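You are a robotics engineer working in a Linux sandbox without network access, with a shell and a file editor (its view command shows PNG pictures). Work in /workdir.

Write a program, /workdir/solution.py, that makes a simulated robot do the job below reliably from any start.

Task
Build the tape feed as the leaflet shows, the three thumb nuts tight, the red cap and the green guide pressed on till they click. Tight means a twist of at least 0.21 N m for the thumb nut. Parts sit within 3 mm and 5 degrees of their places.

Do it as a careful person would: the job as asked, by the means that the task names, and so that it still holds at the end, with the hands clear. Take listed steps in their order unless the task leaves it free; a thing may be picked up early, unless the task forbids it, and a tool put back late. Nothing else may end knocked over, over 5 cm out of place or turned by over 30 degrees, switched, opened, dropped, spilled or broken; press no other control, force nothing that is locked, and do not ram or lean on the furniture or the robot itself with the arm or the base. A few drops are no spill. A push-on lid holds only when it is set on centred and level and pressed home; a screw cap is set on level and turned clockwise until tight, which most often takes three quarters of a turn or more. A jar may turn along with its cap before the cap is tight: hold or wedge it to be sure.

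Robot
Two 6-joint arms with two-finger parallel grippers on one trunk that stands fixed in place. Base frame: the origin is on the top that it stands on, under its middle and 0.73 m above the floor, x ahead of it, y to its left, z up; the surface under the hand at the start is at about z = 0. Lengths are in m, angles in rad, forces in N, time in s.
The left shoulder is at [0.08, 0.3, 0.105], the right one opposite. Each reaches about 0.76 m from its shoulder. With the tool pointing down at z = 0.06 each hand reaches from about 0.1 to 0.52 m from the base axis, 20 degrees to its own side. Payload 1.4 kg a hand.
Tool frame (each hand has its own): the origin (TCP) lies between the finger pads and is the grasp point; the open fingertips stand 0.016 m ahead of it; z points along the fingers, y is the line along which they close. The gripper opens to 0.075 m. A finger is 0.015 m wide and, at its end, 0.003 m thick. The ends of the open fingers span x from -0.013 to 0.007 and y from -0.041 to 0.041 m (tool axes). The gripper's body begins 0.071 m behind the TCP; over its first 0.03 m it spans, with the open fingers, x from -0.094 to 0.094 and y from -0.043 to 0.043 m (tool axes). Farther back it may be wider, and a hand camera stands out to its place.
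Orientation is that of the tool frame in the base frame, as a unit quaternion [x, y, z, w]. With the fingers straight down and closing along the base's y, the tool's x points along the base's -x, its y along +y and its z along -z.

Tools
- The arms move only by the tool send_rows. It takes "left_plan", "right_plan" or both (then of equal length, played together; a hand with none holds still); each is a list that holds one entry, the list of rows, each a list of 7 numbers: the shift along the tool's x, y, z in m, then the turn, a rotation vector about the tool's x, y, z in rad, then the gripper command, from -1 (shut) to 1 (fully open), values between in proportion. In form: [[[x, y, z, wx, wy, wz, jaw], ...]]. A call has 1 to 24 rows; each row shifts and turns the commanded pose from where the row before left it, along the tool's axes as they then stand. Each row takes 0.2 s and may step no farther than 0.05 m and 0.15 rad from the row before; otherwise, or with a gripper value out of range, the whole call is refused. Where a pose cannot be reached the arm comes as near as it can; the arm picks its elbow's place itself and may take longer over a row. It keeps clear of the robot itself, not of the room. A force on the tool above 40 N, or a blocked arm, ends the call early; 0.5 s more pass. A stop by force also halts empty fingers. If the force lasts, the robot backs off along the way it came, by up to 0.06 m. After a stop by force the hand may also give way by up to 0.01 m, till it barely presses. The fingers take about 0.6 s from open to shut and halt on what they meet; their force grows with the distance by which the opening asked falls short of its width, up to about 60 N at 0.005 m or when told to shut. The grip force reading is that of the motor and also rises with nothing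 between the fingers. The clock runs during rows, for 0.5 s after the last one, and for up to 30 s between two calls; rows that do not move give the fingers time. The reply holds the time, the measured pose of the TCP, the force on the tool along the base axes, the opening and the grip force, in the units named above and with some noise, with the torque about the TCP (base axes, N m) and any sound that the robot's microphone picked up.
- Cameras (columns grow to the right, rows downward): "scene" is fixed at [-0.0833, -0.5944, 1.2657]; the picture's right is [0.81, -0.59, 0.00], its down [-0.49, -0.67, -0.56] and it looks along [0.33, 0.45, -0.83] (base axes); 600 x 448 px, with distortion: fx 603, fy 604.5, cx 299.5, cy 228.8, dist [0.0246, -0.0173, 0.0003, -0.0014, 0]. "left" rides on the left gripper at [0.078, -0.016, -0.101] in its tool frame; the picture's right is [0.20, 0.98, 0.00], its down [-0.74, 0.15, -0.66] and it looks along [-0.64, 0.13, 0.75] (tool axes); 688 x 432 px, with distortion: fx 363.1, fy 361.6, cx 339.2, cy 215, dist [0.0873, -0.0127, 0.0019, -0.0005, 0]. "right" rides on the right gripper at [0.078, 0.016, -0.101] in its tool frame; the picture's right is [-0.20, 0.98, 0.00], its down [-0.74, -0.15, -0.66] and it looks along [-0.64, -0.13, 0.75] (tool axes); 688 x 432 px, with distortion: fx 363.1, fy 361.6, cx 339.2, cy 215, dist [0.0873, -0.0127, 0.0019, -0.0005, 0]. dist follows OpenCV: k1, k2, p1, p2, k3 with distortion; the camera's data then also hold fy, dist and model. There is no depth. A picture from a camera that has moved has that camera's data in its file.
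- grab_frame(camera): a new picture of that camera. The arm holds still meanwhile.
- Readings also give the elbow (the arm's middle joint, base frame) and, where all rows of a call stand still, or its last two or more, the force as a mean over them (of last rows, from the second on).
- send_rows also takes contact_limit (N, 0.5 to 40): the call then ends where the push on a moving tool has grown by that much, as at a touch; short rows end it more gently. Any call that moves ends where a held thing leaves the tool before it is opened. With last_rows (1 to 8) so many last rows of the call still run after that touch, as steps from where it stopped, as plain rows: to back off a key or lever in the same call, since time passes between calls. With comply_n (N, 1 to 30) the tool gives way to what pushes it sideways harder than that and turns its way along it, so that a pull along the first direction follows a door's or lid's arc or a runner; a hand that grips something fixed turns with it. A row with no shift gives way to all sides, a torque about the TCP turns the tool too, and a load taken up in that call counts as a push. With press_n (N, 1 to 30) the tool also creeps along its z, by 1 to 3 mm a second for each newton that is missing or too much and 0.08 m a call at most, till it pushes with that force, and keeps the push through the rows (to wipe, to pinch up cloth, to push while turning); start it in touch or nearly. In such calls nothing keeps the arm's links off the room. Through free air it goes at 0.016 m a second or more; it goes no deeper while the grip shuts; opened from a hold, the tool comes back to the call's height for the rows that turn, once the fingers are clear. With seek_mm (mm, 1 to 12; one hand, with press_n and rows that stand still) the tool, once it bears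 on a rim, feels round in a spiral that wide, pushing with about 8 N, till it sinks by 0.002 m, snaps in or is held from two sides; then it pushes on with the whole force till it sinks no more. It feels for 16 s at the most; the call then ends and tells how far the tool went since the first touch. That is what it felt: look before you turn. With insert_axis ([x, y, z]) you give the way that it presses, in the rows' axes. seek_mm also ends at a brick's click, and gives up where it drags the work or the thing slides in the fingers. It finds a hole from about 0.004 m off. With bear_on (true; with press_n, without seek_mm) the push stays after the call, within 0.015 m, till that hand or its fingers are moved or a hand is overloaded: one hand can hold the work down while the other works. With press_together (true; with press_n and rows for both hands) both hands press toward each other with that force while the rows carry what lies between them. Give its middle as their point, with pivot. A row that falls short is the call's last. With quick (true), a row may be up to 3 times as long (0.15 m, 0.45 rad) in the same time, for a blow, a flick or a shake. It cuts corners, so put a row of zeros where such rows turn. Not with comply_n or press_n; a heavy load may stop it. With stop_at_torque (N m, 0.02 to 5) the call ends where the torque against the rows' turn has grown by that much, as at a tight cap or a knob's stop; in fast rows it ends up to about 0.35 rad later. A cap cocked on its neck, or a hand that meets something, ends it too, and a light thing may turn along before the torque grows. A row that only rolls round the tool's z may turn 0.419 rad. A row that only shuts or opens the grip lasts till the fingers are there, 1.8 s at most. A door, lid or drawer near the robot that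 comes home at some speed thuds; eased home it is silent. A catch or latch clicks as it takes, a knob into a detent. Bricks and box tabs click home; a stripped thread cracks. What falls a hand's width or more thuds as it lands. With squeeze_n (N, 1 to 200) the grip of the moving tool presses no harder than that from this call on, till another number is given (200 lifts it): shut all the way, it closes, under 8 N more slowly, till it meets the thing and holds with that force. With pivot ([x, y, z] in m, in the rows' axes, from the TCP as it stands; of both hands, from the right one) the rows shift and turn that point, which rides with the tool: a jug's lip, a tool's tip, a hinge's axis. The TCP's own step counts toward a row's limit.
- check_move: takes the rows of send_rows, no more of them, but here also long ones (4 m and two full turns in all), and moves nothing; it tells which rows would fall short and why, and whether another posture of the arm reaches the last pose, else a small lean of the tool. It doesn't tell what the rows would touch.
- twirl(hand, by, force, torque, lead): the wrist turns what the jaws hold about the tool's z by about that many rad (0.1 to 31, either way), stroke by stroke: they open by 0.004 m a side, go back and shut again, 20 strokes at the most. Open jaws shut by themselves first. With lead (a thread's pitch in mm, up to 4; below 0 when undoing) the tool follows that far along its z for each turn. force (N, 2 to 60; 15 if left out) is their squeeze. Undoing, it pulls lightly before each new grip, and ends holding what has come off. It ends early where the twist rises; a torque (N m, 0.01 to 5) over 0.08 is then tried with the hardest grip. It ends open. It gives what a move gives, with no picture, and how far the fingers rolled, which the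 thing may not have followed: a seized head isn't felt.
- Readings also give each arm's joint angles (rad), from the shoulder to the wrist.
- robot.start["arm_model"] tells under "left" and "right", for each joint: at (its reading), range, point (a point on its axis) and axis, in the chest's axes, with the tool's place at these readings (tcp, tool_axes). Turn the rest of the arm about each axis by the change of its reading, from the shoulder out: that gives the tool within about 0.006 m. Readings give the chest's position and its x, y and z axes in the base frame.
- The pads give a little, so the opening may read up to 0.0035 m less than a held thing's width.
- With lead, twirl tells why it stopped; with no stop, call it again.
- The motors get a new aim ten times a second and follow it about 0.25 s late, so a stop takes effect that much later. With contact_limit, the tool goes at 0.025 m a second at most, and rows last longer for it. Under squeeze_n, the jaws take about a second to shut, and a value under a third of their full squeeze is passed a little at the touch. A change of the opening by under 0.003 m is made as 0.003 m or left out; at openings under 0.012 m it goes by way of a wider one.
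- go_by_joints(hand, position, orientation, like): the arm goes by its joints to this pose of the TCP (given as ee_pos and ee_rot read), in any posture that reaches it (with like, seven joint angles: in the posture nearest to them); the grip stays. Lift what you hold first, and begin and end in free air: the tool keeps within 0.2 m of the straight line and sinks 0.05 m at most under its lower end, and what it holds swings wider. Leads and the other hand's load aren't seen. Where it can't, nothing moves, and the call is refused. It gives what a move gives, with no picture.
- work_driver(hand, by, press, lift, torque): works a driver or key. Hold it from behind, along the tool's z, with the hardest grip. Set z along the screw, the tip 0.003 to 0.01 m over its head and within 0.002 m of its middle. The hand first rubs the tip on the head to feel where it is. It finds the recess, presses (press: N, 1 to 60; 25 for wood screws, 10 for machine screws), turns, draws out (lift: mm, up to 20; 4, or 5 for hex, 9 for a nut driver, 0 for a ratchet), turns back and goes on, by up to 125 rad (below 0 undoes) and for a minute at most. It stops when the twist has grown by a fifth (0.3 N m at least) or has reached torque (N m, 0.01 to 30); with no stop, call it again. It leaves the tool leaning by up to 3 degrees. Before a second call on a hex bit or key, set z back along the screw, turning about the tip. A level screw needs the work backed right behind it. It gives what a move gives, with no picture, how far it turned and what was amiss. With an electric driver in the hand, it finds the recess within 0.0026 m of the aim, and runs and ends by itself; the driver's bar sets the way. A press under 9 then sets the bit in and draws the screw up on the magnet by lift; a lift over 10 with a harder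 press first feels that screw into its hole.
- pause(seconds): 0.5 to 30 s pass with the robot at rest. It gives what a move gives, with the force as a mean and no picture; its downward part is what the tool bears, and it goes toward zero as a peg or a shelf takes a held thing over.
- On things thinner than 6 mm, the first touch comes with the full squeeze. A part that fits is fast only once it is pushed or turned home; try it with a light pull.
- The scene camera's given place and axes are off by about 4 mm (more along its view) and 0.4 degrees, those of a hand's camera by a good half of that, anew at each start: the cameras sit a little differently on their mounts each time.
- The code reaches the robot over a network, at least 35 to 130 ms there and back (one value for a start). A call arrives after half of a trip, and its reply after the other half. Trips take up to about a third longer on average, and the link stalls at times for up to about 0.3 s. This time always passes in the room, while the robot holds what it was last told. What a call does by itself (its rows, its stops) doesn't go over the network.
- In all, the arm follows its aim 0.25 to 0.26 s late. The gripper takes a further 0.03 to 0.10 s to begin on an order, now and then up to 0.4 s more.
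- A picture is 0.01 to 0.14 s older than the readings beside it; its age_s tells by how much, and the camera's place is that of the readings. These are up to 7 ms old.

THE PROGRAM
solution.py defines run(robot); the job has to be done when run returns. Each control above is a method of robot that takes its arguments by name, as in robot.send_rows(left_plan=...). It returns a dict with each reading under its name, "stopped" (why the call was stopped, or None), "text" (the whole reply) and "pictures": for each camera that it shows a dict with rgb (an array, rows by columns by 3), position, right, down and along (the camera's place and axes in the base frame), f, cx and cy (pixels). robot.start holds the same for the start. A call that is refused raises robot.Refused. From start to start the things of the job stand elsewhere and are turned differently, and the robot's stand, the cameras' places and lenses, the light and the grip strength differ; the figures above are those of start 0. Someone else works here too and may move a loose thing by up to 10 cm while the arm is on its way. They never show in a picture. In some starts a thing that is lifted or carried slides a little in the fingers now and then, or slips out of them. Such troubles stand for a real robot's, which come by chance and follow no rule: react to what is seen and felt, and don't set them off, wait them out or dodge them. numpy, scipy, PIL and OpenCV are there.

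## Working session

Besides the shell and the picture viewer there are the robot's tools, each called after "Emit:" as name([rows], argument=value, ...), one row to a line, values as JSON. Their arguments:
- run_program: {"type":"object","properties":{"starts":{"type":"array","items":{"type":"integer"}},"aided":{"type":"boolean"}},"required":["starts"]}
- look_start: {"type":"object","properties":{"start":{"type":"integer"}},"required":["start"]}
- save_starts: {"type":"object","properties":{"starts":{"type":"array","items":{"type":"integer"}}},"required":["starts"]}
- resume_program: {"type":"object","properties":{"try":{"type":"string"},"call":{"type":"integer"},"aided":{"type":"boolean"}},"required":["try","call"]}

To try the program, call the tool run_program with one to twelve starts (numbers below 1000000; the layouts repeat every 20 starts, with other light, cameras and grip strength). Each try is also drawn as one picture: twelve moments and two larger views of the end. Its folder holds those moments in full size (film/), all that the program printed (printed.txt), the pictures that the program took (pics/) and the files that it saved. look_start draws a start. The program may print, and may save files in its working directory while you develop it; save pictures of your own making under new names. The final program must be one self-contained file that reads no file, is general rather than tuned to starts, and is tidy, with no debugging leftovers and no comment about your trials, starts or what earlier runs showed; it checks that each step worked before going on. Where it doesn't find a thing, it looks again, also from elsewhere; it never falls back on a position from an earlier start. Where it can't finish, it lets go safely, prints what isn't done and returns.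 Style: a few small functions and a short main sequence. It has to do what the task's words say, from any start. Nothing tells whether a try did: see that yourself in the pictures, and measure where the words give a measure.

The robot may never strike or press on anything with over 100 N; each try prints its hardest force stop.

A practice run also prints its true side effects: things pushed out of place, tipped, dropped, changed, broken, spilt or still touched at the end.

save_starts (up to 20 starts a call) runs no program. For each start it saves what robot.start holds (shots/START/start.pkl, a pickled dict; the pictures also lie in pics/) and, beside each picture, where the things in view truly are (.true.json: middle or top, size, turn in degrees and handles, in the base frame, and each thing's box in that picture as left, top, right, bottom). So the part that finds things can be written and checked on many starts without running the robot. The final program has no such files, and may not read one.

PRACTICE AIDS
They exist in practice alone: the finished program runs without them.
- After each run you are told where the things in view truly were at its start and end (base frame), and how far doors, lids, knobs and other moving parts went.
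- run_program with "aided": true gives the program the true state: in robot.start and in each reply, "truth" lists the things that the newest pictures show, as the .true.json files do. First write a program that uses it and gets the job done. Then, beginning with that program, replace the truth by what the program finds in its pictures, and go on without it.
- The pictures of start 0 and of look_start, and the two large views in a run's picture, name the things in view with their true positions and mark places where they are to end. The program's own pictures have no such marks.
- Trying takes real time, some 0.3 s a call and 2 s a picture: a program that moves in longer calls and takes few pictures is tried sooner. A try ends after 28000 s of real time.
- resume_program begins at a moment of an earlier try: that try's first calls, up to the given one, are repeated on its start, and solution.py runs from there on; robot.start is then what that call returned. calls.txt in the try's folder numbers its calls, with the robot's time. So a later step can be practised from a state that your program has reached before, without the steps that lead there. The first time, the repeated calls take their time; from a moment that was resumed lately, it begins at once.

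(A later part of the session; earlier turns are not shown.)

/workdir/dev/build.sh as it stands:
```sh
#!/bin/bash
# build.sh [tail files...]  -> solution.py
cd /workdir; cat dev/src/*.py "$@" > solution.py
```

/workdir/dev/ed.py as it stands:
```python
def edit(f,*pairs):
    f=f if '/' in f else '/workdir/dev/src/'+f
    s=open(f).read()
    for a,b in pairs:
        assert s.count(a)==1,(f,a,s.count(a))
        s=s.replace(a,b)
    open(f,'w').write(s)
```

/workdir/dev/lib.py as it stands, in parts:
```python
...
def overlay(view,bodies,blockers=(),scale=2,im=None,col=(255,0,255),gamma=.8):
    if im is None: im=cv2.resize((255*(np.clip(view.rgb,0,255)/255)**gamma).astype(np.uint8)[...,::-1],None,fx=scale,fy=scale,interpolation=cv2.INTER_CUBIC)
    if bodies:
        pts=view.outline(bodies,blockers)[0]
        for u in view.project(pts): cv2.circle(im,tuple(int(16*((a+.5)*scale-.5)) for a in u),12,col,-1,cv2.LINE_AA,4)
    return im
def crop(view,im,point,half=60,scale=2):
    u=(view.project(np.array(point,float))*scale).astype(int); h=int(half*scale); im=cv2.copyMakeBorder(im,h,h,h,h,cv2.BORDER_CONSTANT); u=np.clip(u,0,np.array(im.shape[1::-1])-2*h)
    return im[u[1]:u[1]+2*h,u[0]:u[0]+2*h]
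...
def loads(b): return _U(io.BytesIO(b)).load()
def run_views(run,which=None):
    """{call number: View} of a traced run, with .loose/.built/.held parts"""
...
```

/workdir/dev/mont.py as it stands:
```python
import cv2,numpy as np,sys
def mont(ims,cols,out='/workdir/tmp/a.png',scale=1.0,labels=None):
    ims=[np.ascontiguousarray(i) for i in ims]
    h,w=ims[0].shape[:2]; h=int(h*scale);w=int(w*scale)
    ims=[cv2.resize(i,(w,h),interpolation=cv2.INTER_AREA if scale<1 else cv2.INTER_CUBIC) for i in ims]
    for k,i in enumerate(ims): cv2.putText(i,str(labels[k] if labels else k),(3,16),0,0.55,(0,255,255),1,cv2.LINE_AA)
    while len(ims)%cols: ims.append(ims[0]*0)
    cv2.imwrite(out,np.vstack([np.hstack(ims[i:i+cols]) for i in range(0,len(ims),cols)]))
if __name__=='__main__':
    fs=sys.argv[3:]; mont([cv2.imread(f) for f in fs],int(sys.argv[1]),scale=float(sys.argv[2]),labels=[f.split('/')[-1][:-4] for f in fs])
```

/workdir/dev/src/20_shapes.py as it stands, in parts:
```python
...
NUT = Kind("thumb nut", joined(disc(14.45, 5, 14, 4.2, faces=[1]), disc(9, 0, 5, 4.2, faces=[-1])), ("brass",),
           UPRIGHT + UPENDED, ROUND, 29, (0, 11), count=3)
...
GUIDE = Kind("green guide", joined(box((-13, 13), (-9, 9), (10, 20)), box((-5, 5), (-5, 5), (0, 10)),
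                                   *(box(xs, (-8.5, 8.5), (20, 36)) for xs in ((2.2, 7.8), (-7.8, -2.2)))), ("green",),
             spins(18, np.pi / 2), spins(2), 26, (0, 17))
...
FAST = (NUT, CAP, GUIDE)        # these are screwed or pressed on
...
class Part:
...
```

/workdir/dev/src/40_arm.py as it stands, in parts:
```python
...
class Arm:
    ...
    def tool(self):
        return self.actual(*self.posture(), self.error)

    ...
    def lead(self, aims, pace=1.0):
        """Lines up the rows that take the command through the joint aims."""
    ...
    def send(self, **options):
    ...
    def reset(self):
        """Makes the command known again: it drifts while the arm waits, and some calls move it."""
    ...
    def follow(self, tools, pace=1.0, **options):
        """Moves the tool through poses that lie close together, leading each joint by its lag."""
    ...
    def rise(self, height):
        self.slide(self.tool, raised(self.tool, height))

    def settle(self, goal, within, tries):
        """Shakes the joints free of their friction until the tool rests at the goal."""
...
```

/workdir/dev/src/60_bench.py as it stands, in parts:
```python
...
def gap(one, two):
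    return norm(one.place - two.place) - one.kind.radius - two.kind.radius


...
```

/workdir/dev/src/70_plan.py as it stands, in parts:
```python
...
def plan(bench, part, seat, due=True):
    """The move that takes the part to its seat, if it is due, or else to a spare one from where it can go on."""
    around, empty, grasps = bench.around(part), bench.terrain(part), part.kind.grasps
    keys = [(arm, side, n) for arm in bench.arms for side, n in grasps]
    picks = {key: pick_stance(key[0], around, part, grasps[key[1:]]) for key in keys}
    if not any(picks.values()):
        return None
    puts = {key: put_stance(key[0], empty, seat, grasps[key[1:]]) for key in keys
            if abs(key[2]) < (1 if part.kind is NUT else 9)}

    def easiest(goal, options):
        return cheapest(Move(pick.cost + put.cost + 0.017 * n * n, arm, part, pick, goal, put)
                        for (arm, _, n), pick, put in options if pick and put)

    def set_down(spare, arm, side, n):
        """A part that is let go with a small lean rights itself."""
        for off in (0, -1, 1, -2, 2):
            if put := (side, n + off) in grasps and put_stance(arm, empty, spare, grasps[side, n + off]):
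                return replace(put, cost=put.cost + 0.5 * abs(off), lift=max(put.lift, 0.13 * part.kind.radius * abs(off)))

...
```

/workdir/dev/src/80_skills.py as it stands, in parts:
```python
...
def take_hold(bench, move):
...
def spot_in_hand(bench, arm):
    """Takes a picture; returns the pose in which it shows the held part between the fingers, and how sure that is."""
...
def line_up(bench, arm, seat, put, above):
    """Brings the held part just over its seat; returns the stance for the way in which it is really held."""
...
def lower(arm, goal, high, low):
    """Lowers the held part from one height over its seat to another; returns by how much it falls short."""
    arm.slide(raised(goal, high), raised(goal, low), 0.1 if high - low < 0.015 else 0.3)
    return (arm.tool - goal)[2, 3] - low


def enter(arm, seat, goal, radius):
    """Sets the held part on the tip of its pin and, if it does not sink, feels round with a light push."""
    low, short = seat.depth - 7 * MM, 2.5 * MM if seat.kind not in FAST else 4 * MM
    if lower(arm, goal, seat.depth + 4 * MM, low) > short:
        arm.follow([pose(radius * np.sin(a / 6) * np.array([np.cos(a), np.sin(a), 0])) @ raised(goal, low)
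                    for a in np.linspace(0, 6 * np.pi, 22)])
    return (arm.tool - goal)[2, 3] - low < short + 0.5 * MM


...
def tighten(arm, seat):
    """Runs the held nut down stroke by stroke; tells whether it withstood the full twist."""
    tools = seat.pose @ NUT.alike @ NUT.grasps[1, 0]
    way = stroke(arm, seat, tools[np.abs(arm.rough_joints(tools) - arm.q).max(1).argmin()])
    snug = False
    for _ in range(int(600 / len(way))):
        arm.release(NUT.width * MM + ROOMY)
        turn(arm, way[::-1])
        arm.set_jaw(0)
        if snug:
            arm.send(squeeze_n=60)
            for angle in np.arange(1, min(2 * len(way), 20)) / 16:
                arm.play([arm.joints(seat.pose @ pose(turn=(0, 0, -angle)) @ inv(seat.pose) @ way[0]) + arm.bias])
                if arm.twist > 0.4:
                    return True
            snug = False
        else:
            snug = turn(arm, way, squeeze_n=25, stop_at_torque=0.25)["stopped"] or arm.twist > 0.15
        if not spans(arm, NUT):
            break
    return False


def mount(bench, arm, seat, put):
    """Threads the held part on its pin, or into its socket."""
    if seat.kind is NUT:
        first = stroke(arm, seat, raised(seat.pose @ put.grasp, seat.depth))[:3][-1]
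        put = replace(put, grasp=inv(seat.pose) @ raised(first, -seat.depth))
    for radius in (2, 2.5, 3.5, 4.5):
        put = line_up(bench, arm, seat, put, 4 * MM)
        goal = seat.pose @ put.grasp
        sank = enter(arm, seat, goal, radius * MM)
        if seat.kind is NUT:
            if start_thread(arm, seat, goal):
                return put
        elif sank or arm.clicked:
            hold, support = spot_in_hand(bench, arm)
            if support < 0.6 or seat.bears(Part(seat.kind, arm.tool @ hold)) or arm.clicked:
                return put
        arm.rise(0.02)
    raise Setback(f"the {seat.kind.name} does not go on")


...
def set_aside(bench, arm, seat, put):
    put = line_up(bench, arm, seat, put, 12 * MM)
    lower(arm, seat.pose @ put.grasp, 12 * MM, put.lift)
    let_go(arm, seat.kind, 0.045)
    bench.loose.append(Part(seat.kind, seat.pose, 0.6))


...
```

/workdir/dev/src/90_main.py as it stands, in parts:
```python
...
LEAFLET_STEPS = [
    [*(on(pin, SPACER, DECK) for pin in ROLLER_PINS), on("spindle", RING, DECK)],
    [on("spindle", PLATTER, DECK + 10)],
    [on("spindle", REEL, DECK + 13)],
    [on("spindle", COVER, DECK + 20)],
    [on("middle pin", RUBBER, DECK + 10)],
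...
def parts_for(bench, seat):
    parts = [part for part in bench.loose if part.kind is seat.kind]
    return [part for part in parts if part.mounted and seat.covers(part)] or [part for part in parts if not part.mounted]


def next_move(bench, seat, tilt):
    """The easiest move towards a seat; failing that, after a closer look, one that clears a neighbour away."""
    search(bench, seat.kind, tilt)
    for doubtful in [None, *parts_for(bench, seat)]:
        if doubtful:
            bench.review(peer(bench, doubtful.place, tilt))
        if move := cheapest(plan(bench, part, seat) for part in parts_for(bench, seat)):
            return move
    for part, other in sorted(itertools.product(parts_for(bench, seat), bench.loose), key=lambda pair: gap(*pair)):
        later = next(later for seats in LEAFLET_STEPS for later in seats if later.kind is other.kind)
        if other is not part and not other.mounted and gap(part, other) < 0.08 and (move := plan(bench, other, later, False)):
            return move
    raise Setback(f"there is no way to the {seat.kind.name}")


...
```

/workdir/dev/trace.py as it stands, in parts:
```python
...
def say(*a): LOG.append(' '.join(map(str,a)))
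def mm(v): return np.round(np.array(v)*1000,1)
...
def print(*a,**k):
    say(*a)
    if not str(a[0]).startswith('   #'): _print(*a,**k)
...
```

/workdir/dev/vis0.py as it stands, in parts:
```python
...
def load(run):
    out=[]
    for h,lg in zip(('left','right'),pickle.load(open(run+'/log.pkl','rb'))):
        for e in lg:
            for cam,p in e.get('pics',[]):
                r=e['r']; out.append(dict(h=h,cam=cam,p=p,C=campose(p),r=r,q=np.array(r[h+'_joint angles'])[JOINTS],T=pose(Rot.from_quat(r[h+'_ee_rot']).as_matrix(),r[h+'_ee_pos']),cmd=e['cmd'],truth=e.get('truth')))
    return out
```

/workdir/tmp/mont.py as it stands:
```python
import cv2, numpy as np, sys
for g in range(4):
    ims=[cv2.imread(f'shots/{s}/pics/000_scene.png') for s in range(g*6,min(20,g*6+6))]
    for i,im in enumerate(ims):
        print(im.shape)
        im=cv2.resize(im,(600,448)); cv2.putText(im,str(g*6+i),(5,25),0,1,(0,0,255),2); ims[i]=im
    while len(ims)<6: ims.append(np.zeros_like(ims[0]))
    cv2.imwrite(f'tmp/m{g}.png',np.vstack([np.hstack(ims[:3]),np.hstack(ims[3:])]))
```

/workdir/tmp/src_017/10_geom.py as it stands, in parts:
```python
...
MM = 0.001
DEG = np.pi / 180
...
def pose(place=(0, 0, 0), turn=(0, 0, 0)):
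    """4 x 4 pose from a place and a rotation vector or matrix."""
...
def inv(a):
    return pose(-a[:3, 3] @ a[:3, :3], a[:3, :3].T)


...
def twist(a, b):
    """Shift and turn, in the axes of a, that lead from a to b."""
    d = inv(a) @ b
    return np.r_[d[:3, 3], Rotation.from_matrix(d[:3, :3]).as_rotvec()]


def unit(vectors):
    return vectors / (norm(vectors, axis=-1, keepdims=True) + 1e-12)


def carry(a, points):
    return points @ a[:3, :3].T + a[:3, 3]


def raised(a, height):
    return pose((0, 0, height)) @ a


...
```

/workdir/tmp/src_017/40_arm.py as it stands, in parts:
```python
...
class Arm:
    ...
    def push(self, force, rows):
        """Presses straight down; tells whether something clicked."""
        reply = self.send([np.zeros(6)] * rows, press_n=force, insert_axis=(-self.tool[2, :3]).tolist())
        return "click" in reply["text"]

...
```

View /workdir/tmp/a.png

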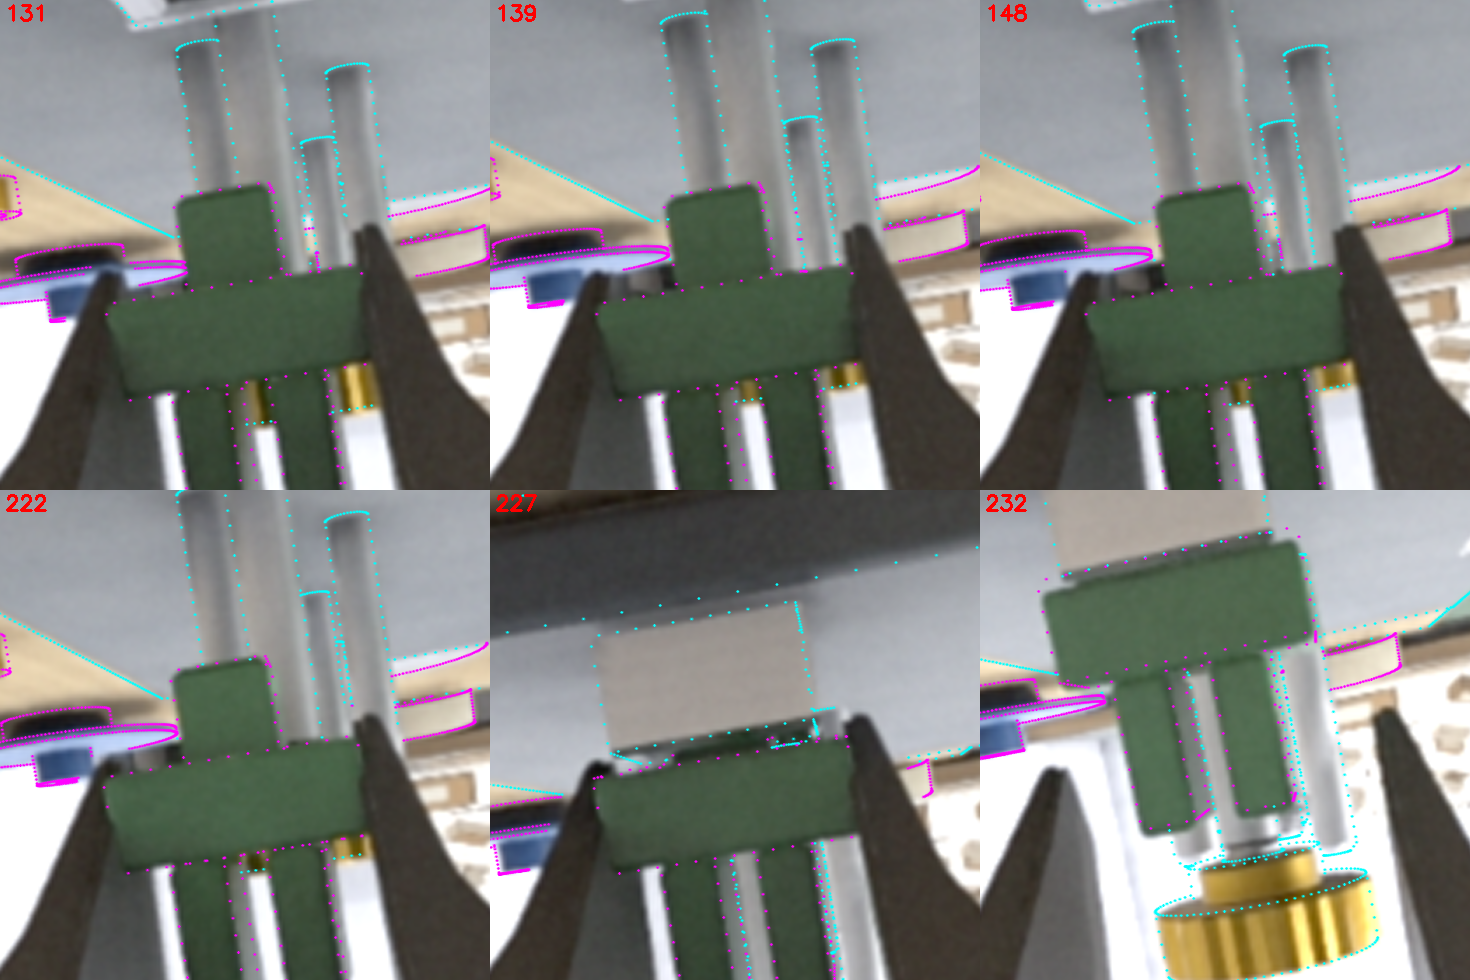

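```bash
cd /workdir/dev; python - <<'E'
from ed import edit
edit('70_plan.py',('''    if not any(picks.values()):
        return None
''',''),('''if abs(key[2]) < (1 if part.kind is NUT else 9)}
''','''if abs(key[2]) < (1 if part.kind is NUT else 9)}
    if not any(picks.values()) or due and not any(puts.values()):
        return None
'''))
edit('90_main.py',('''    for part, other in sorted(itertools.product(parts_for(bench, seat), bench.loose), key=lambda pair: gap(*pair)):
        later = next(later for seats in LEAFLET_STEPS for later in seats if later.kind is other.kind)
        if other is not part and not other.mounted and gap(part, other) < 0.08 and (move := plan(bench, other, later, False)):
            return move
''','''    pairs = itertools.product([*parts_for(bench, seat), Part(seat.kind, seat.pose)], bench.loose)
    for part, other in sorted(pairs, key=lambda pair: gap(*pair)):
        later = next(later for seats in LEAFLET_STEPS for later in seats if later.kind is other.kind)
        if other is not part and not other.mounted and gap(part, other) < 0.08 and (move := plan(bench, other, later, False)):
            return move
'''))
edit('80_skills.py',("np.arange(1, min(2 * len(way), 20)) / 16","np.arange(1, min(3 * len(way), 30)) / 25"),("arm.twist > 0.4","arm.twist > 0.38"))
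E
cat > ../tmp/tail_guide.py <<'E'
WALL=900
def dip(arm, seat, goal, off, angle=10, d=(0.5,0.87)):
    tip=seat.pose[:3,3]-(0,0,seat.kind.height/2); d=np.r_[d,0]
    def at(along,height,deg): return pose(tip+off+(along*d+(0,0,11.6+height))*MM, np.cross((0,0,1),d)*deg*DEG)@pose(-tip)@goal
    arm.settle(at(-3,5,angle),1*MM,3)
    way=[(-3,5,angle),(-3,0,angle),(-3,-5,angle),(0,-5,angle),(3,-5,angle),(5,-5,angle),(5,-6,angle/2),(4,-7,0),(2,-8,-2),(0,-8,0)]
    for a,b in ((0,3),(2,6),(5,10)):
        arm.follow([at(*w) for w in way[a:b]],0.3); say('      dip',mm((arm.tool-goal)[:3,3]),arm.reply[arm.side+'_wrist_force'])
def resumed(b):
    seat=LEAFLET_STEPS[-1][0]
    for k in range(5):
        m=next_move(b,seat,20); take_hold(b,m)
        if m.seat is seat: break
        m.arm.rise(.03); set_aside(b,m.arm,m.seat,m.put)
    arm=m.arm; put=m.put; arm.rise(.03)
    for off in ((0,0),(0,2),(0,-2),(1.5,0),(-1.5,1),(1,-1)):
        for how in ('dip','seek'):
            try:
                put=line_up(b,arm,seat,put,8*MM); goal=seat.pose@put.grasp; o=np.r_[off,0]*MM; t0=arm.reply['t']; arm.heard=''
                if how=='dip': dip(arm,seat,goal,o)
                else:
                    arm.settle(pose(o+(0,0,.014))@goal,.8*MM,2)
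                    arm.lead([arm.command]*10); r=arm.send(press_n=8,seek_mm=5,insert_axis=(-arm.tool[2,:3]).tolist()); arm.reset()
                z=(arm.tool-goal)[:3,3]; hold,sup=spot_in_hand(b,arm); P=arm.tool@hold
                print('TRIAL',how,off,'in' if z[2]<.007 else 'MISS',mm(z),'seen',mm((P-seat.pose)[:3,3]),np.round(twist(seat.pose,P)[3:]/DEG),arm.heard,'%.0fs'%(arm.reply['t']-t0))
                arm.rise(.03)
                if arm.clicked: arm.rise(.05)
            except Setback as e: print('setback',e)
RESUME=('/workdir/runs/019_start47',121)
E
./build.sh dev/dbg.py dev/trace.py tmp/tail_guide.py
```

```text
(no output)
```

Emit:
resume_program(try="runs/019_start47", call=121, aided=true)

```text
start 47: the program ran to its end; ended at 635 s after 130 calls; force stops 0; side effects: tf guide is still touched; picture: runs/020_start47/film.png
truly, at the start (base frame, m): brake ring middle [0.504, 0.275, 0.014], turned 178.0 degrees; reel platter middle [0.334, 0.401, 0.019], turned 89.0 degrees; small tape reel middle [0.32, 0.625, 0.017], turned -10.0 degrees; reel cover middle [0.465, 0.415, 0.024], turned -90.0 degrees; guide roller middle [0.304, -0.227, 0.022], turned -11.0 degrees; brass spacer middle [0.434, 0.207, 0.014], turned 0.0 degrees; rubber roller middle [0.262, -0.162, 0.022], turned -180.0 degrees; brass spacer middle [0.446, 0.173, 0.014], turned -162.0 degrees; guide roller middle [0.256, -0.097, 0.022], turned 52.0 degrees; pillar sleeve middle [0.322, -0.179, 0.028], turned 36.0 degrees; roller bridge middle [0.42, -0.17, 0.029], turned -90.0 degrees; thumb nut middle [0.441, -0.011, 0.016], turned 79.0 degrees; thumb nut middle [0.508, 0.131, 0.016], turned 176.0 degrees; thumb nut middle [0.336, 0.526, 0.016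], turned 117.0 degrees; oil cap middle [0.205, -0.315, 0.008], turned 99.0 degrees; tape guide middle [0.494, -0.305, 0.018], turned 163.0 degrees
truly, at the end (base frame, m): brake ring middle [0.504, 0.276, 0.014], turned 178.0 degrees; reel platter middle [0.334, 0.402, 0.019], turned 89.0 degrees; small tape reel middle [0.32, 0.626, 0.017], turned -10.0 degrees; reel cover middle [0.465, 0.416, 0.024], turned -90.0 degrees; brass spacer middle [0.498, 0.055, 0.014], turned -131.0 degrees; guide roller middle [0.304, -0.226, 0.022], turned -11.0 degrees; brass spacer middle [0.434, 0.208, 0.014], turned 0.0 degrees; rubber roller middle [0.262, -0.161, 0.022], turned -180.0 degrees; brass spacer middle [0.446, 0.174, 0.014], turned -162.0 degrees; pillar sleeve middle [0.235, 0.054, 0.019], turned 157.0 degrees; thumb nut middle [0.441, -0.01, 0.016], turned 79.0 degrees; thumb nut middle [0.508, 0.132, 0.016], turned 176.0 degrees; thumb nut middle [0.334, 0.027, 0.074], turned 44.0 degrees; oil cap middle [0.205, -0.315, 0.008], turned 99.0 degrees; tape guide middle [0.335, -0.007, 0.073], turned -87.0 degrees; tape feed board middle [0.388, 0.146, 0.014], turned -90.0 degrees
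TRIAL dip (0, 0) in [-1.6  0.6  5.3] seen [-0.6  1.3  1.8] [ -0.   9. 180.]  14s
TRIAL seek (0, 0) MISS [ 2.8 -3.8  9.9] seen [ 1.1 -2.6 10.2] [   1.   14. -173.]  21s
TRIAL dip (0, 2) MISS [-1.6  2.  10.6] seen [-0.3  1.7  9.5] [  -0.    1. -180.]  14s
TRIAL seek (0, 2) MISS [ 4.3  6.6 11.3] seen [ 4.5  7.8 11.5] [  11.   12. -177.]  24s
TRIAL dip (0, -2) in [-0.2 -0.5  5.4] seen [ 0.3 -0.4  3.8] [   1.   -7. -180.]  7s
setback stopped in row 10 (right hand): it sank and bears again, or is held from two sides; the commanded pose is now the measured one
TRIAL dip (1.5, 0) MISS [ 5.4  5.5 11.6] seen [ 6.4  5.6 11. ] [   3.    3. -180.]  9s
TRIAL seek (1.5, 0) MISS [ 1.2  1.4 11.1] seen [ 2.4  2.3 11. ] [-14. -12. 179.]  24s
TRIAL dip (-1.5, 1) in [-2.1  0.2  4.7] seen [-0.9  0.4  2.6] [  0.   9. 180.]  14s
TRIAL seek (-1.5, 1) in [-0.7 -1.   4.8] seen [-0.  -1.7  4.6] [  -2.    9. -179.]  24s
TRIAL dip (1, -1) MISS [ 4.7  3.6 11.9] seen [ 6.5  2.9 10.8] [   2.    2. -180.]  9s
TRIAL seek (1, -1) in [-1.1 -1.4  5.9] seen [-0.4 -0.9  6.2] [   2.    9. -179.]  22s
```

```bash
cd /workdir/dev; export OMP_NUM_THREADS=1; grep -v -e align ../runs/020_start47/log.txt | cut -c1-150 | head -90; cat > t30.py <<'E'
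from lib import *
ims=[]
for run,ns in (('019_start47',None),('017_start0',None)):
    run='../runs/'+run; Vs=[loads(b) for b in pickle.load(open(run+'/views.pkl','rb'))]; P=np.array((0,-.152,.0326))
    def sc(d):
        e=d['camera'][:3,3]-P; c=carry(inv(d['camera']),P)
        return norm(e)/max(unit(e)[2],.01) if abs(c[0]/c[2])<.8 and -.5<c[1]/c[2]<.2 and c[2]>0 and not any(k is GUIDE for k,_ in d['built']) else 9
    best=[d['n'] for d in sorted(Vs,key=sc)[:2]]
    for n,v in run_views(run,best).items(): ims.append(crop(v,overlay(v,[],scale=6),P,30,6))
V=run_views('../runs/019_start47',[131,181,191,205])
for n,v in V.items():
    g=[p for p in v.held+v.loose if p.kind is GUIDE][0]; ims.append(crop(v,overlay(v,[],scale=6,gamma=.6),carry(g.pose,np.array((0,0,-.014))),30,6))
cv2.imwrite('../tmp/a.png',np.vstack([np.hstack(ims[:4]),np.hstack(ims[4:])]))
E
python t30.py
```

```text
#121 t316 wall334 green guide cost 2.3 right at [-170. -340.] yaw 110 lean 38 lift 0.0 op 42 sl 0.33 | at [   0. -152.] yaw 90 lean 52 lift 0.0 op 33 
  close: moved [0.5 0.4 0.1] score 0.82 lift 0.0 op 42 est-true [-1.5 -4.6  0.1] tilt 90/90
     settle x1 [-1.1  0.2 -0.2] bias [-0.4 -0.2  1.1 -1.4 -2.7  0.4]
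  #127 gripped: w 25.1 hold-nominal [-0.  -2.1  1.3]
     in hand [ 0.2 -0.3 -1.8] [ 1.1 -0.5  1.8] sup 0.61 true?
     settle x1 [-1.  -1.1  0.1] bias [-1.2  1.7 -0.4 -3.4  1.4  0.5]
     settle x3 [-0.9  0.  -1.3] bias [-1.3 -4.9  0.2 -1.7  0.1 -0.1]
      dip [-0.1  2.3 11. ] [-1.2, -0.1, -0.5]
      dip [-1.1  5.3  9.7] [-2.1, -3.5, 0.4]
      dip [-1.6  0.6  5.3] [1.8, 0.1, -0.3]
     in hand [ 0.5 -0.3 -1.3] [1.3 5.3 1.8] sup 0.59 true?
TRIAL dip (0, 0) in [-1.6  0.6  5.3] seen [-0.6  1.3  1.8] [ -0.   9. 180.]  14s
     in hand [ 0.1 -0.3 -1.7] [ 1.1 -0.1  1.7] sup 0.73 true?
     settle x1 [-0.7 -0.7 -1. ] bias [-1.1 -0.6  0.6 -3.4  0.2 -1.3]
     settle x1 [-0.1  0.4 -0.9] bias [-0.4 -1.6  1.  -3.1  0.5 -1.8]
   #146 send_rows {'the right tool went since the first touch': [0.0, -0.0039, -0.0013]}
     in hand [-0.3 -0.3 -1.3] [ 1.6 -0.6  1.5] sup 0.70 true?
TRIAL seek (0, 0) MISS [ 2.8 -3.8  9.9] seen [ 1.1 -2.6 10.2] [   1.   14. -173.]  21s
     in hand [ 0.1 -0.3 -1.7] [ 1.1 -0.   1.6] sup 0.61 true?
     settle x2 [-1.5 -0.5 -0.6] bias [-3.3  2.  -3.7 -3.   0.5 -2.9]
     settle x3 [ 1.1  1.3 -0.6] bias [ 0.3 -2.9 -5.2  4.3  2.2  5.1]
      dip [ 1.7  3.  12.8] [0.7, 1.2, 2.9]
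      dip [-0.1  5.7 13.3] [1.0, -2.3, 3.6]
      dip [-1.6  2.  10.6] [-1.1, -2.4, 1.8]
     in hand [-0.2 -0.4 -1.3] [ 1.4 -0.4  1.5] sup 0.64 true?
TRIAL dip (0, 2) MISS [-1.6  2.  10.6] seen [-0.3  1.7  9.5] [  -0.    1. -180.]  14s
     in hand [ 0.1 -0.3 -1.7] [ 1.1 -0.1  1.6] sup 0.64 true?
     settle x1 [-0.6 -0.4 -1.5] bias [-0.4 -0.5 -2.3  2.3 -0.1  2.6]
     settle x2 [-0.6 -0.1 -0.6] bias [-1.7  0.3 -8.7  5.8 -1.   2.5]
   #169 send_rows {'the right tool went since the first touch': [-0.0007, -0.001, -0.0005]}
     in hand [-0.3 -0.4 -1. ] [2.1 0.5 1.8] sup 0.68 true?
TRIAL seek (0, 2) MISS [ 4.3  6.6 11.3] seen [ 4.5  7.8 11.5] [  11.   12. -177.]  24s
     in hand [ 0.  -0.3 -1.6] [1.3 0.1 1.6] sup 0.72 true?
     settle x1 [-0.  -0.8 -1.3] bias [-0.4 -1.  -0.  -1.2  1.6  0.2]
     settle x0 [-0.4  0.6 -1. ] bias [-0.4 -1.  -0.  -1.2  1.6  0.2]
      dip [ 0.   0.  12.7] [-1.8, -1.5, 0.2]
      dip [0.7 3.9 8.4] [-2.2, -2.3, -0.5]
      dip [-0.2 -0.5  5.4] [-1.3, -0.7, -1.3]
     in hand [ 0.5 -0.4 -1.4] [1.2 5.1 1.6] sup 0.63 true?
TRIAL dip (0, -2) in [-0.2 -0.5  5.4] seen [ 0.3 -0.4  3.8] [   1.   -7. -180.]  7s
     in hand [ 0.1 -0.3 -1.7] [ 1.2 -0.   1.5] sup 0.62 true?
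     settle x1 [-1.  -0.7 -2.5] bias [ 0.8 -1.2 -2.2  0.5  1.2 -0.7]
     settle x1 [ 0.   0.4 -0.7] bias [ 2.5 -1.2 -3.9  3.9  2.3  1.5]
   #187 send_rows {'stopped': 'stopped in row 10 (right hand): it sank and bears again, or is held from two sides; the commanded pose is now the measu
setback stopped in row 10 (right hand): it sank and bears again, or is held from two sides; the commanded pose is now the measured one
   #190 send_rows {'heard': 'pop'}
     in hand [ 0.1 -0.3 -1.6] [ 1.  -0.6  1.1] sup 0.57 true?
     settle x1 [ 0.  -0.6  0.3] bias [-0.9  1.  -0.5 -0.3  0.4  1.2]
     settle x1 [-0.5 -0.2  0.4] bias [-0.5  1.5  0.  -2.3  1.   1.8]
      dip [ 2.2  2.1 14. ] [-0.6, -0.6, 2.1]
      dip [ 2.7  3.6 14.1] [-3.1, -1.1, 1.8]
      dip [ 5.4  5.5 11.6] [-0.8, -1.2, 0.5]
     in hand [ 0.1 -0.3 -1.5] [ 1.3 -0.3  1.3] sup 0.73 true?
TRIAL dip (1.5, 0) MISS [ 5.4  5.5 11.6] seen [ 6.4  5.6 11. ] [   3.    3. -180.]  9s
     in hand [ 0.1 -0.3 -1.6] [ 1.1 -0.6  1.2] sup 0.57 true?
     settle x1 [-1.3 -0.9 -0.7] bias [ 0.7  2.1 -3.4  1.1  1.5  3. ]
     settle x2 [-0.8 -0.7 -1. ] bias [ 1.1  2.1 -5.5 -2.3  2.3  1.7]
   #205 send_rows {'the right tool went since the first touch': [-0.0011, -0.0008, -0.0008]}
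     in hand [-0.1 -0.3 -1.2] [ 1.5 -0.3  1.4] sup 0.69 true?
TRIAL seek (1.5, 0) MISS [ 1.2  1.4 11.1] seen [ 2.4  2.3 11. ] [-14. -12. 179.]  24s
     in hand [ 0.1 -0.3 -1.7] [ 1.2 -0.8  1.2] sup 0.64 true?
     settle x2 [-0.5 -0.4 -1. ] bias [-0.8 -0.9  1.2 -3.   2.4 -0.5]
     settle x3 [-0.7  0.5 -1.7] bias [-1.8 -2.3 -4.6  2.4  0.6 -2.3]
      dip [-0.3  2.5 11. ] [-1.5, -0.9, -0.1]
      dip [-0.9  4.   8.7] [-1.4, -2.9, 0.0]
      dip [-2.1  0.2  4.7] [-0.4, -0.8, -0.4]
     in hand [ 0.5 -0.3 -1.2] [1.  5.1 1.3] sup 0.58 true?
TRIAL dip (-1.5, 1) in [-2.1  0.2  4.7] seen [-0.9  0.4  2.6] [  0.   9. 180.]  14s
     in hand [-0.4 -0.4 -0.9] [ 1.1 -0.5  1.2] sup 0.57 true?
     settle x2 [ 0.2 -0.1 -1.3] bias [-0.4 -2.2 -0.1 -3.1 -0.8 -2.7]
     settle x2 [-0.8 -0.6 -0.5] bias [-1.  -2.9  1.6 -3.3 -0.   1.9]
   #229 send_rows {'the right tool went since the first touch': [-0.0003, -0.0026, -0.0058]}
     in hand [-0.1 -0.3 -1.2] [1.6 0.2 1.5] sup 0.70 true?
TRIAL seek (-1.5, 1) in [-0.7 -1.   4.8] seen [-0.  -1.7  4.6] [  -2.    9. -179.]  24s
     in hand [ 0.1 -0.3 -1.6] [ 1.4 -0.6  1.3] sup 0.63 true?
     settle x1 [-1.  -1.1 -1.6] bias [-1.   1.1 -5.2  3.4 -1.   1.9]
     settle x1 [-0.1 -0.9  0.8] bias [-1.5  2.  -4.2  0.1 -0.4  1. ]
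      dip [ 1.8 -0.4 13.9] [-0.6, -1.0, 1.6]
      dip [ 4.7  3.9 14.2] [-3.0, -2.4, 1.1]
      dip [ 4.7  3.6 11.9] [0.8, 0.3, 3.1]
     in hand [ 0.1 -0.3 -1.6] [ 1.4 -0.5  1.5] sup 0.69 true?
TRIAL dip (1, -1) MISS [ 4.7  3.6 11.9] seen [ 6.5  2.9 10.8] [   2.    2. -180.]  9s
     in hand [ 0.1 -0.3 -1.6] [ 1.2 -0.4  1.2] sup 0.62 true?
     settle x1 [ 0.3 -0.7 -0.2] bias [-1.  -0.1  0.1 -0.8 -0.3 -0.5]
     settle x1 [ 0.3 -0.4 -1.4] bias [-1.  -3.   2.9 -4.2  0.9 -0.1]
   #248 send_rows {'the right tool went since the first touch': [-0.0005, -0.0021, -0.0036]}
     in hand [-0.1 -0.4 -1.1] [1.7 0.5 1.4] sup 0.68 true?
TRIAL seek (1, -1) in [-1.1 -1.4  5.9] seen [-0.4 -0.9  6.2] [   2.    9. -179.]  22s
cpu 16 wall 953
```

View /workdir/tmp/a.png

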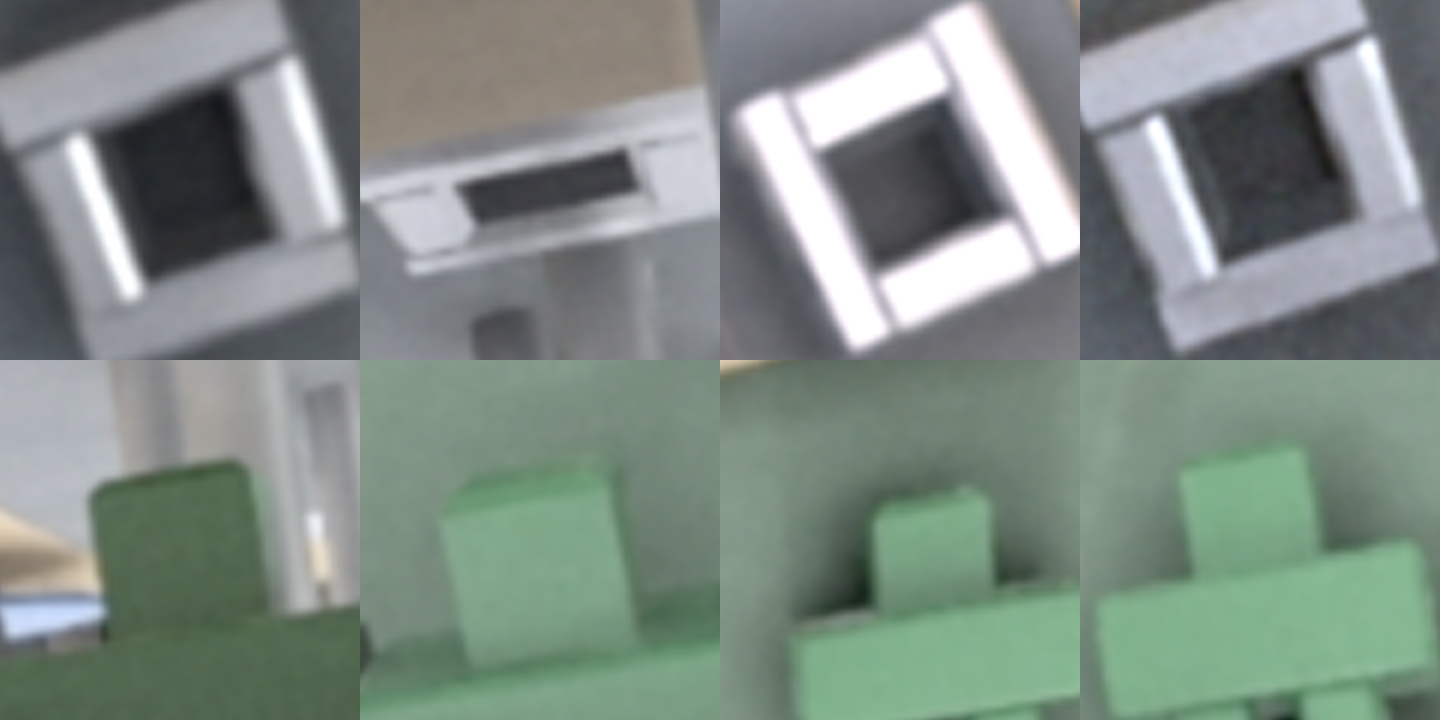

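```bash
cd /workdir/dev; cat > ../tmp/tail_guide.py <<'E'
WALL=900
def dip(arm, seat, goal, off, side, angle=14):
    tip=seat.pose[:3,3]+(0,0,seat.depth-seat.kind.height/2); goal=raised(goal,seat.depth)
    d=unit(unit(goal[:3,2]*(1,1,0))+side*goal[:3,1]); across=np.cross((0,0,1),d)
    def at(along,aside,height,deg): return pose(tip+off+(along*d+aside*across+(0,0,height))*MM, across*deg*DEG)@pose(-tip)@goal
    arm.settle(at(-5,0,7,angle),1.2*MM,2)
    way=[(-5,0,7,angle),(-5,0,2,angle),(-5,0,-4,angle),(-2,3,-4,angle),(1,-3,-4,angle),(4,3,-4,angle),(7,-3,-4,angle),(8,0,-4,angle),(7,0,-5,angle/2),(5,0,-6,0),(2,2,-7,-2),(0,-2,-7,0),(0,0,-7,0)]
    for a,b in ((0,3),(2,8),(7,13)):
        arm.follow([at(*w) for w in way[a:b]],0.3); say('      dip',mm(carry(arm.tool@inv(goal),tip)-tip),arm.reply[arm.side+'_wrist_force'])
def resumed(b):
    seat=LEAFLET_STEPS[-1][0]
    for k in range(5):
        m=next_move(b,seat,20); take_hold(b,m)
        if m.seat is seat: break
        m.arm.rise(.03); set_aside(b,m.arm,m.seat,m.put)
    arm=m.arm; put=m.put; arm.rise(.03)
    for off in ((0,0),(0,2),(0,-2),(1.5,0),(-1.5,1),(1,-1)):
        for side in (1,-1):
            try:
                put=line_up(b,arm,seat,put,15*MM); goal=seat.pose@put.grasp; o=np.r_[off,0]*MM; t0=arm.reply['t']; arm.heard=''
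                dip(arm,seat,goal,o,side)
                z=(arm.tool-goal)[:3,3]
                print('TRIAL',side,off,'in' if z[2]<.007 else 'MISS',mm(z),arm.heard,'%.0fs'%(arm.reply['t']-t0))
                arm.rise(.03)
            except Setback as e: print('setback',e)
RESUME=('/workdir/runs/019_start47',121)
E
./build.sh dev/dbg.py dev/trace.py tmp/tail_guide.py
```

```text
(no output)
```

Emit:
resume_program(try="runs/019_start47", call=121, aided=true)

```text
start 47: the program ran to its end; ended at 568 s after 122 calls; force stops 0; side effects: tf guide is still touched; picture: runs/021_start47/film.png
truly, at the start (base frame, m): brake ring middle [0.504, 0.275, 0.014], turned 178.0 degrees; reel platter middle [0.334, 0.401, 0.019], turned 89.0 degrees; small tape reel middle [0.32, 0.625, 0.017], turned -10.0 degrees; reel cover middle [0.465, 0.415, 0.024], turned -90.0 degrees; guide roller middle [0.304, -0.227, 0.022], turned -11.0 degrees; brass spacer middle [0.434, 0.207, 0.014], turned 0.0 degrees; rubber roller middle [0.262, -0.162, 0.022], turned -180.0 degrees; brass spacer middle [0.446, 0.173, 0.014], turned -162.0 degrees; guide roller middle [0.256, -0.097, 0.022], turned 52.0 degrees; pillar sleeve middle [0.322, -0.179, 0.028], turned 36.0 degrees; roller bridge middle [0.42, -0.17, 0.029], turned -90.0 degrees; thumb nut middle [0.441, -0.011, 0.016], turned 79.0 degrees; thumb nut middle [0.508, 0.131, 0.016], turned 176.0 degrees; thumb nut middle [0.336, 0.526, 0.016], turned 117.0 degrees; oil cap middle [0.205, -0.315, 0.008], turned 99.0 degrees; tape guide middle [0.494, -0.305, 0.018], turned 163.0 degrees
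truly, at the end (base frame, m): brake ring middle [0.504, 0.275, 0.014], turned 177.0 degrees; reel platter middle [0.334, 0.401, 0.019], turned 89.0 degrees; small tape reel middle [0.32, 0.626, 0.017], turned -10.0 degrees; reel cover middle [0.465, 0.415, 0.024], turned -90.0 degrees; brass spacer middle [0.498, 0.054, 0.014], turned -131.0 degrees; guide roller middle [0.304, -0.227, 0.022], turned -11.0 degrees; brass spacer middle [0.434, 0.207, 0.014], turned 0.0 degrees; rubber roller middle [0.262, -0.162, 0.022], turned -180.0 degrees; brass spacer middle [0.446, 0.173, 0.014], turned -162.0 degrees; pillar sleeve middle [0.235, 0.054, 0.019], turned 157.0 degrees; thumb nut middle [0.441, -0.011, 0.016], turned 79.0 degrees; thumb nut middle [0.508, 0.131, 0.016], turned 175.0 degrees; thumb nut middle [0.335, 0.027, 0.074], turned 44.0 degrees; oil cap middle [0.205, -0.315, 0.008], turned 99.0 degrees; tape guide middle [0.335, -0.006, 0.072], turned -87.0 degrees; tape feed board middle [0.388, 0.145, 0.014], turned -90.0 degrees
TRIAL 1 (0, 0) MISS [-0.1  3.8 11.8]  12s
TRIAL -1 (0, 0) in [-1.4 -0.9  4. ]  10s
TRIAL 1 (0, 2) MISS [ 2.1  4.8 12. ]  12s
TRIAL -1 (0, 2) in [-1.4  0.8  4. ]  12s
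TRIAL 1 (0, -2) MISS [-1.4  1.7 10.9]  10s
TRIAL -1 (0, -2) in [-0.1 -0.8  3.5]  12s
TRIAL 1 (1.5, 0) MISS [ 0.9  4.2 11.6]  10s
TRIAL -1 (1.5, 0) in [-0.5  0.2  3.2]  10s
TRIAL 1 (-1.5, 1) in [-2.6  0.5  3.2]  10s
TRIAL -1 (-1.5, 1) in [-1.7  0.8  3.2]  10s
TRIAL 1 (1, -1) MISS [ 3.2  3.3 11.5]  12s
TRIAL -1 (1, -1) in [-0.1 -0.7  3.5]  12s
```

```bash
cd /workdir; grep -e dip -e TRIAL -e hand runs/021_start47/log.txt | cut -c1-150
```

```text
     in hand [-0.1 -0.3 -2. ] [ 1.1 -0.2  1.5] sup 0.61 est-true [-0.  -1.5  1.2] tilt 0/1
      dip [ 2.6 -2.4  2.8] [-0.8, -0.1, 3.6]
      dip [-0.3  2.9  2.3] [1.7, -2.0, 2.8]
      dip [0.  4.2 2. ] [0.1, -1.3, 2.9]
TRIAL 1 (0, 0) MISS [-0.1  3.8 11.8]  12s
     in hand [-0.  -0.3 -2. ] [ 1.2 -0.2  1.5] sup 0.62 est-true [-0.  -1.8  0.8] tilt 1/1
      dip [-2.9 -2.   2.3] [0.1, -0.6, 0.4]
      dip [-3.2  0.8 -2.1] [-2.4, -3.5, 1.1]
      dip [-1.3 -0.9 -6. ] [-1.7, -0.7, 0.2]
TRIAL -1 (0, 0) in [-1.4 -0.9  4. ]  10s
     in hand [-0.  -0.3 -2. ] [ 1.3 -0.2  1.5] sup 0.62 est-true [ 0.5 -0.9  1.3] tilt 1/0
      dip [ 3.8 -0.4  2.9] [0.2, -0.3, 3.3]
      dip [0.7 3.3 3.4] [0.8, -4.0, 6.1]
      dip [2.3 5.2 2.2] [-0.7, -1.5, 1.8]
TRIAL 1 (0, 2) MISS [ 2.1  4.8 12. ]  12s
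     in hand [-0.1 -0.4 -1.9] [1.2 0.1 1.5] sup 0.60 est-true [-0.6  0.   0.6] tilt 0/0
      dip [-4.1 -0.6  2.3] [-0.7, -1.4, 1.4]
      dip [-3.4  1.4 -1.5] [-0.6, -2.6, 1.9]
      dip [-1.4  0.7 -6.1] [-0.7, -1.8, -0.4]
TRIAL -1 (0, 2) in [-1.4  0.8  4. ]  12s
     in hand [-0.1 -0.3 -2. ] [ 1.  -0.   1.3] sup 0.59 est-true [ 0.5 -1.   0.8] tilt 0/0
      dip [ 4.7 -5.1  3.4] [-0.9, -2.1, 3.3]
      dip [-1.3  2.6  2.7] [1.1, -3.6, 4.5]
      dip [-1.5  2.2  1.1] [0.4, -1.1, 2.0]
TRIAL 1 (0, -2) MISS [-1.4  1.7 10.9]  10s
     in hand [-0.6 -0.5 -1.2] [ 1.  -0.2  1.3] sup 0.60 est-true [-1.1  0.9  0.5] tilt 1/1
      dip [-2.2 -3.5  2.7] [-0.3, -0.7, 2.5]
      dip [-2.5  1.9 -0.7] [-1.8, -2.1, 1.0]
      dip [-0.1 -0.7 -6.4] [-0.1, -0.1, 0.0]
TRIAL -1 (0, -2) in [-0.1 -0.8  3.5]  12s
     in hand [-0.  -0.3 -2. ] [ 1.1 -0.3  1.4] sup 0.60 est-true [-1.1 -0.1  0.8] tilt 1/0
      dip [ 4.7 -3.9  3.3] [-2.2, -1.3, 0.9]
      dip [-0.6  3.3  2.7] [0.7, -3.1, 4.8]
      dip [1.  4.8 1.9] [-1.2, -1.5, 1.6]
TRIAL 1 (1.5, 0) MISS [ 0.9  4.2 11.6]  10s
     in hand [-0.6 -0.5 -1.2] [ 1.  -0.2  1.2] sup 0.59 est-true [-0.1 -0.   0.7] tilt 1/1
      dip [-1.8 -3.3  2.2] [-0.3, -0.4, 1.0]
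      dip [-2.3  1.6 -2.2] [-2.2, -3.1, 0.1]
      dip [-0.6  0.3 -6.7] [-0.9, -0.4, 0.6]
TRIAL -1 (1.5, 0) in [-0.5  0.2  3.2]  10s
     in hand [ 0.  -0.3 -2.1] [ 1.3 -0.2  1.6] sup 0.63 est-true [-1.2 -0.6  0.6] tilt 1/1
      dip [ 1.5 -1.5  2.1] [-0.2, -0.9, 1.9]
      dip [-3.1  1.9 -1.4] [0.5, -2.3, 0.8]
      dip [-2.6  0.6 -6.8] [0.0, 0.1, 0.3]
TRIAL 1 (-1.5, 1) in [-2.6  0.5  3.2]  10s
     in hand [-0.1 -0.3 -1.9] [1.8 0.1 1.5] sup 0.71 est-true [-0.2 -0.6  0.6] tilt 1/1
      dip [-5.1 -2.4  2.3] [-1.3, -2.4, 1.4]
      dip [-3.   1.4 -2. ] [-2.1, -3.5, 1.2]
      dip [-1.7  0.9 -6.8] [-1.1, -0.6, 0.1]
TRIAL -1 (-1.5, 1) in [-1.7  0.8  3.2]  10s
     in hand [-0.1 -0.3 -1.9] [1.9 0.  1.6] sup 0.73 est-true [-1.4 -0.1 -0.1] tilt 0/0
      dip [ 4.8 -4.   2.7] [-0.9, -0.8, 3.7]
      dip [1.4 3.1 2.7] [0.7, -2.5, 3.7]
      dip [3.4 3.9 1.7] [-0.2, -0.5, 3.0]
TRIAL 1 (1, -1) MISS [ 3.2  3.3 11.5]  12s
     in hand [-0.1 -0.3 -2. ] [ 1.3 -0.1  1.3] sup 0.61 est-true [-0.5  0.2  0.5] tilt 1/1
      dip [-1.3 -3.3  2.2] [0.0, -0.6, 2.4]
      dip [-2.4  0.7 -2.1] [-2.2, -0.9, 1.1]
      dip [-0.2 -0.7 -6.5] [-0.7, -0.2, 0.4]
TRIAL -1 (1, -1) in [-0.1 -0.7  3.5]  12s
```

```bash
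cd /workdir/dev; python - <<'E'
from ed import edit
edit('80_skills.py',('''def enter(arm, seat, goal, radius):
    """Sets the held part on the tip of its pin and, if it does not sink, feels round with a light push."""
    low, short = seat.depth - 7 * MM, 2.5 * MM if seat.kind not in FAST else 4 * MM
    if lower(arm, goal, seat.depth + 4 * MM, low) > short:
        arm.follow([pose(radius * np.sin(a / 6) * np.array([np.cos(a), np.sin(a), 0])) @ raised(goal, low)
                    for a in np.linspace(0, 6 * np.pi, 22)])
''','''def dip(arm, seat, goal, side):
    """Tips a corner of the held peg into its socket, draws it against the far walls and sets it upright."""
    tip = seat.pose[:3, 3] + (0, 0, seat.depth - seat.kind.height / 2)
    along = unit(unit(goal[:3, 2] * (1, 1, 0)) + side * goal[:3, 1])
    across = np.cross((0, 0, 1), along)
    way = [pose(tip + (ahead * along + aside * across + (0, 0, up)) * MM, tilt * DEG * across)
           @ pose(-tip) @ raised(goal, seat.depth) for ahead, aside, up, tilt in
           [(-3.5, 0, 7, 17), (-3.5, 0, 2, 17), (-3.5, 0, -4, 17), (-2, 4, -4, 17), (0, -4, -4, 17), (3, 4, -4, 17),
            (6, -3, -4, 17), (8, 0, -4, 17), (7, 0, -5, 8), (5, 0, -6, 0), (2, 2, -7, -2), (0, -2, -7, 0), (0, 0, -7, 0)]]
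    arm.settle(way[0], 1.2 * MM, 2)
    arm.follow(way, 0.3)


def enter(arm, seat, goal, attempt):
    """Sets the held part on the tip of its pin and, if it does not sink, feels round with a light push."""
    low, short = seat.depth - 7 * MM, 2.5 * MM if seat.kind not in FAST else 4 * MM
    if seat.kind is GUIDE:
        dip(arm, seat, goal, (-1) ** attempt)
    elif lower(arm, goal, seat.depth + 4 * MM, low) > short:
        arm.follow([pose((2 + 0.8 * attempt) * MM * np.sin(a / 6) * np.array([np.cos(a), np.sin(a), 0])) @ raised(goal, low)
                    for a in np.linspace(0, 6 * np.pi, 22)])
'''),
("for radius in (2, 2.5, 3.5, 4.5):","for attempt in range(4):"),("enter(arm, seat, goal, radius * MM)","enter(arm, seat, goal, attempt)"))
E
echo "WALL=2100" > ../tmp/tail_full.py; ./build.sh dev/dbg.py dev/trace.py tmp/tail_full.py; cd ..; python -c "import solution"
```

```text
(no output)
```

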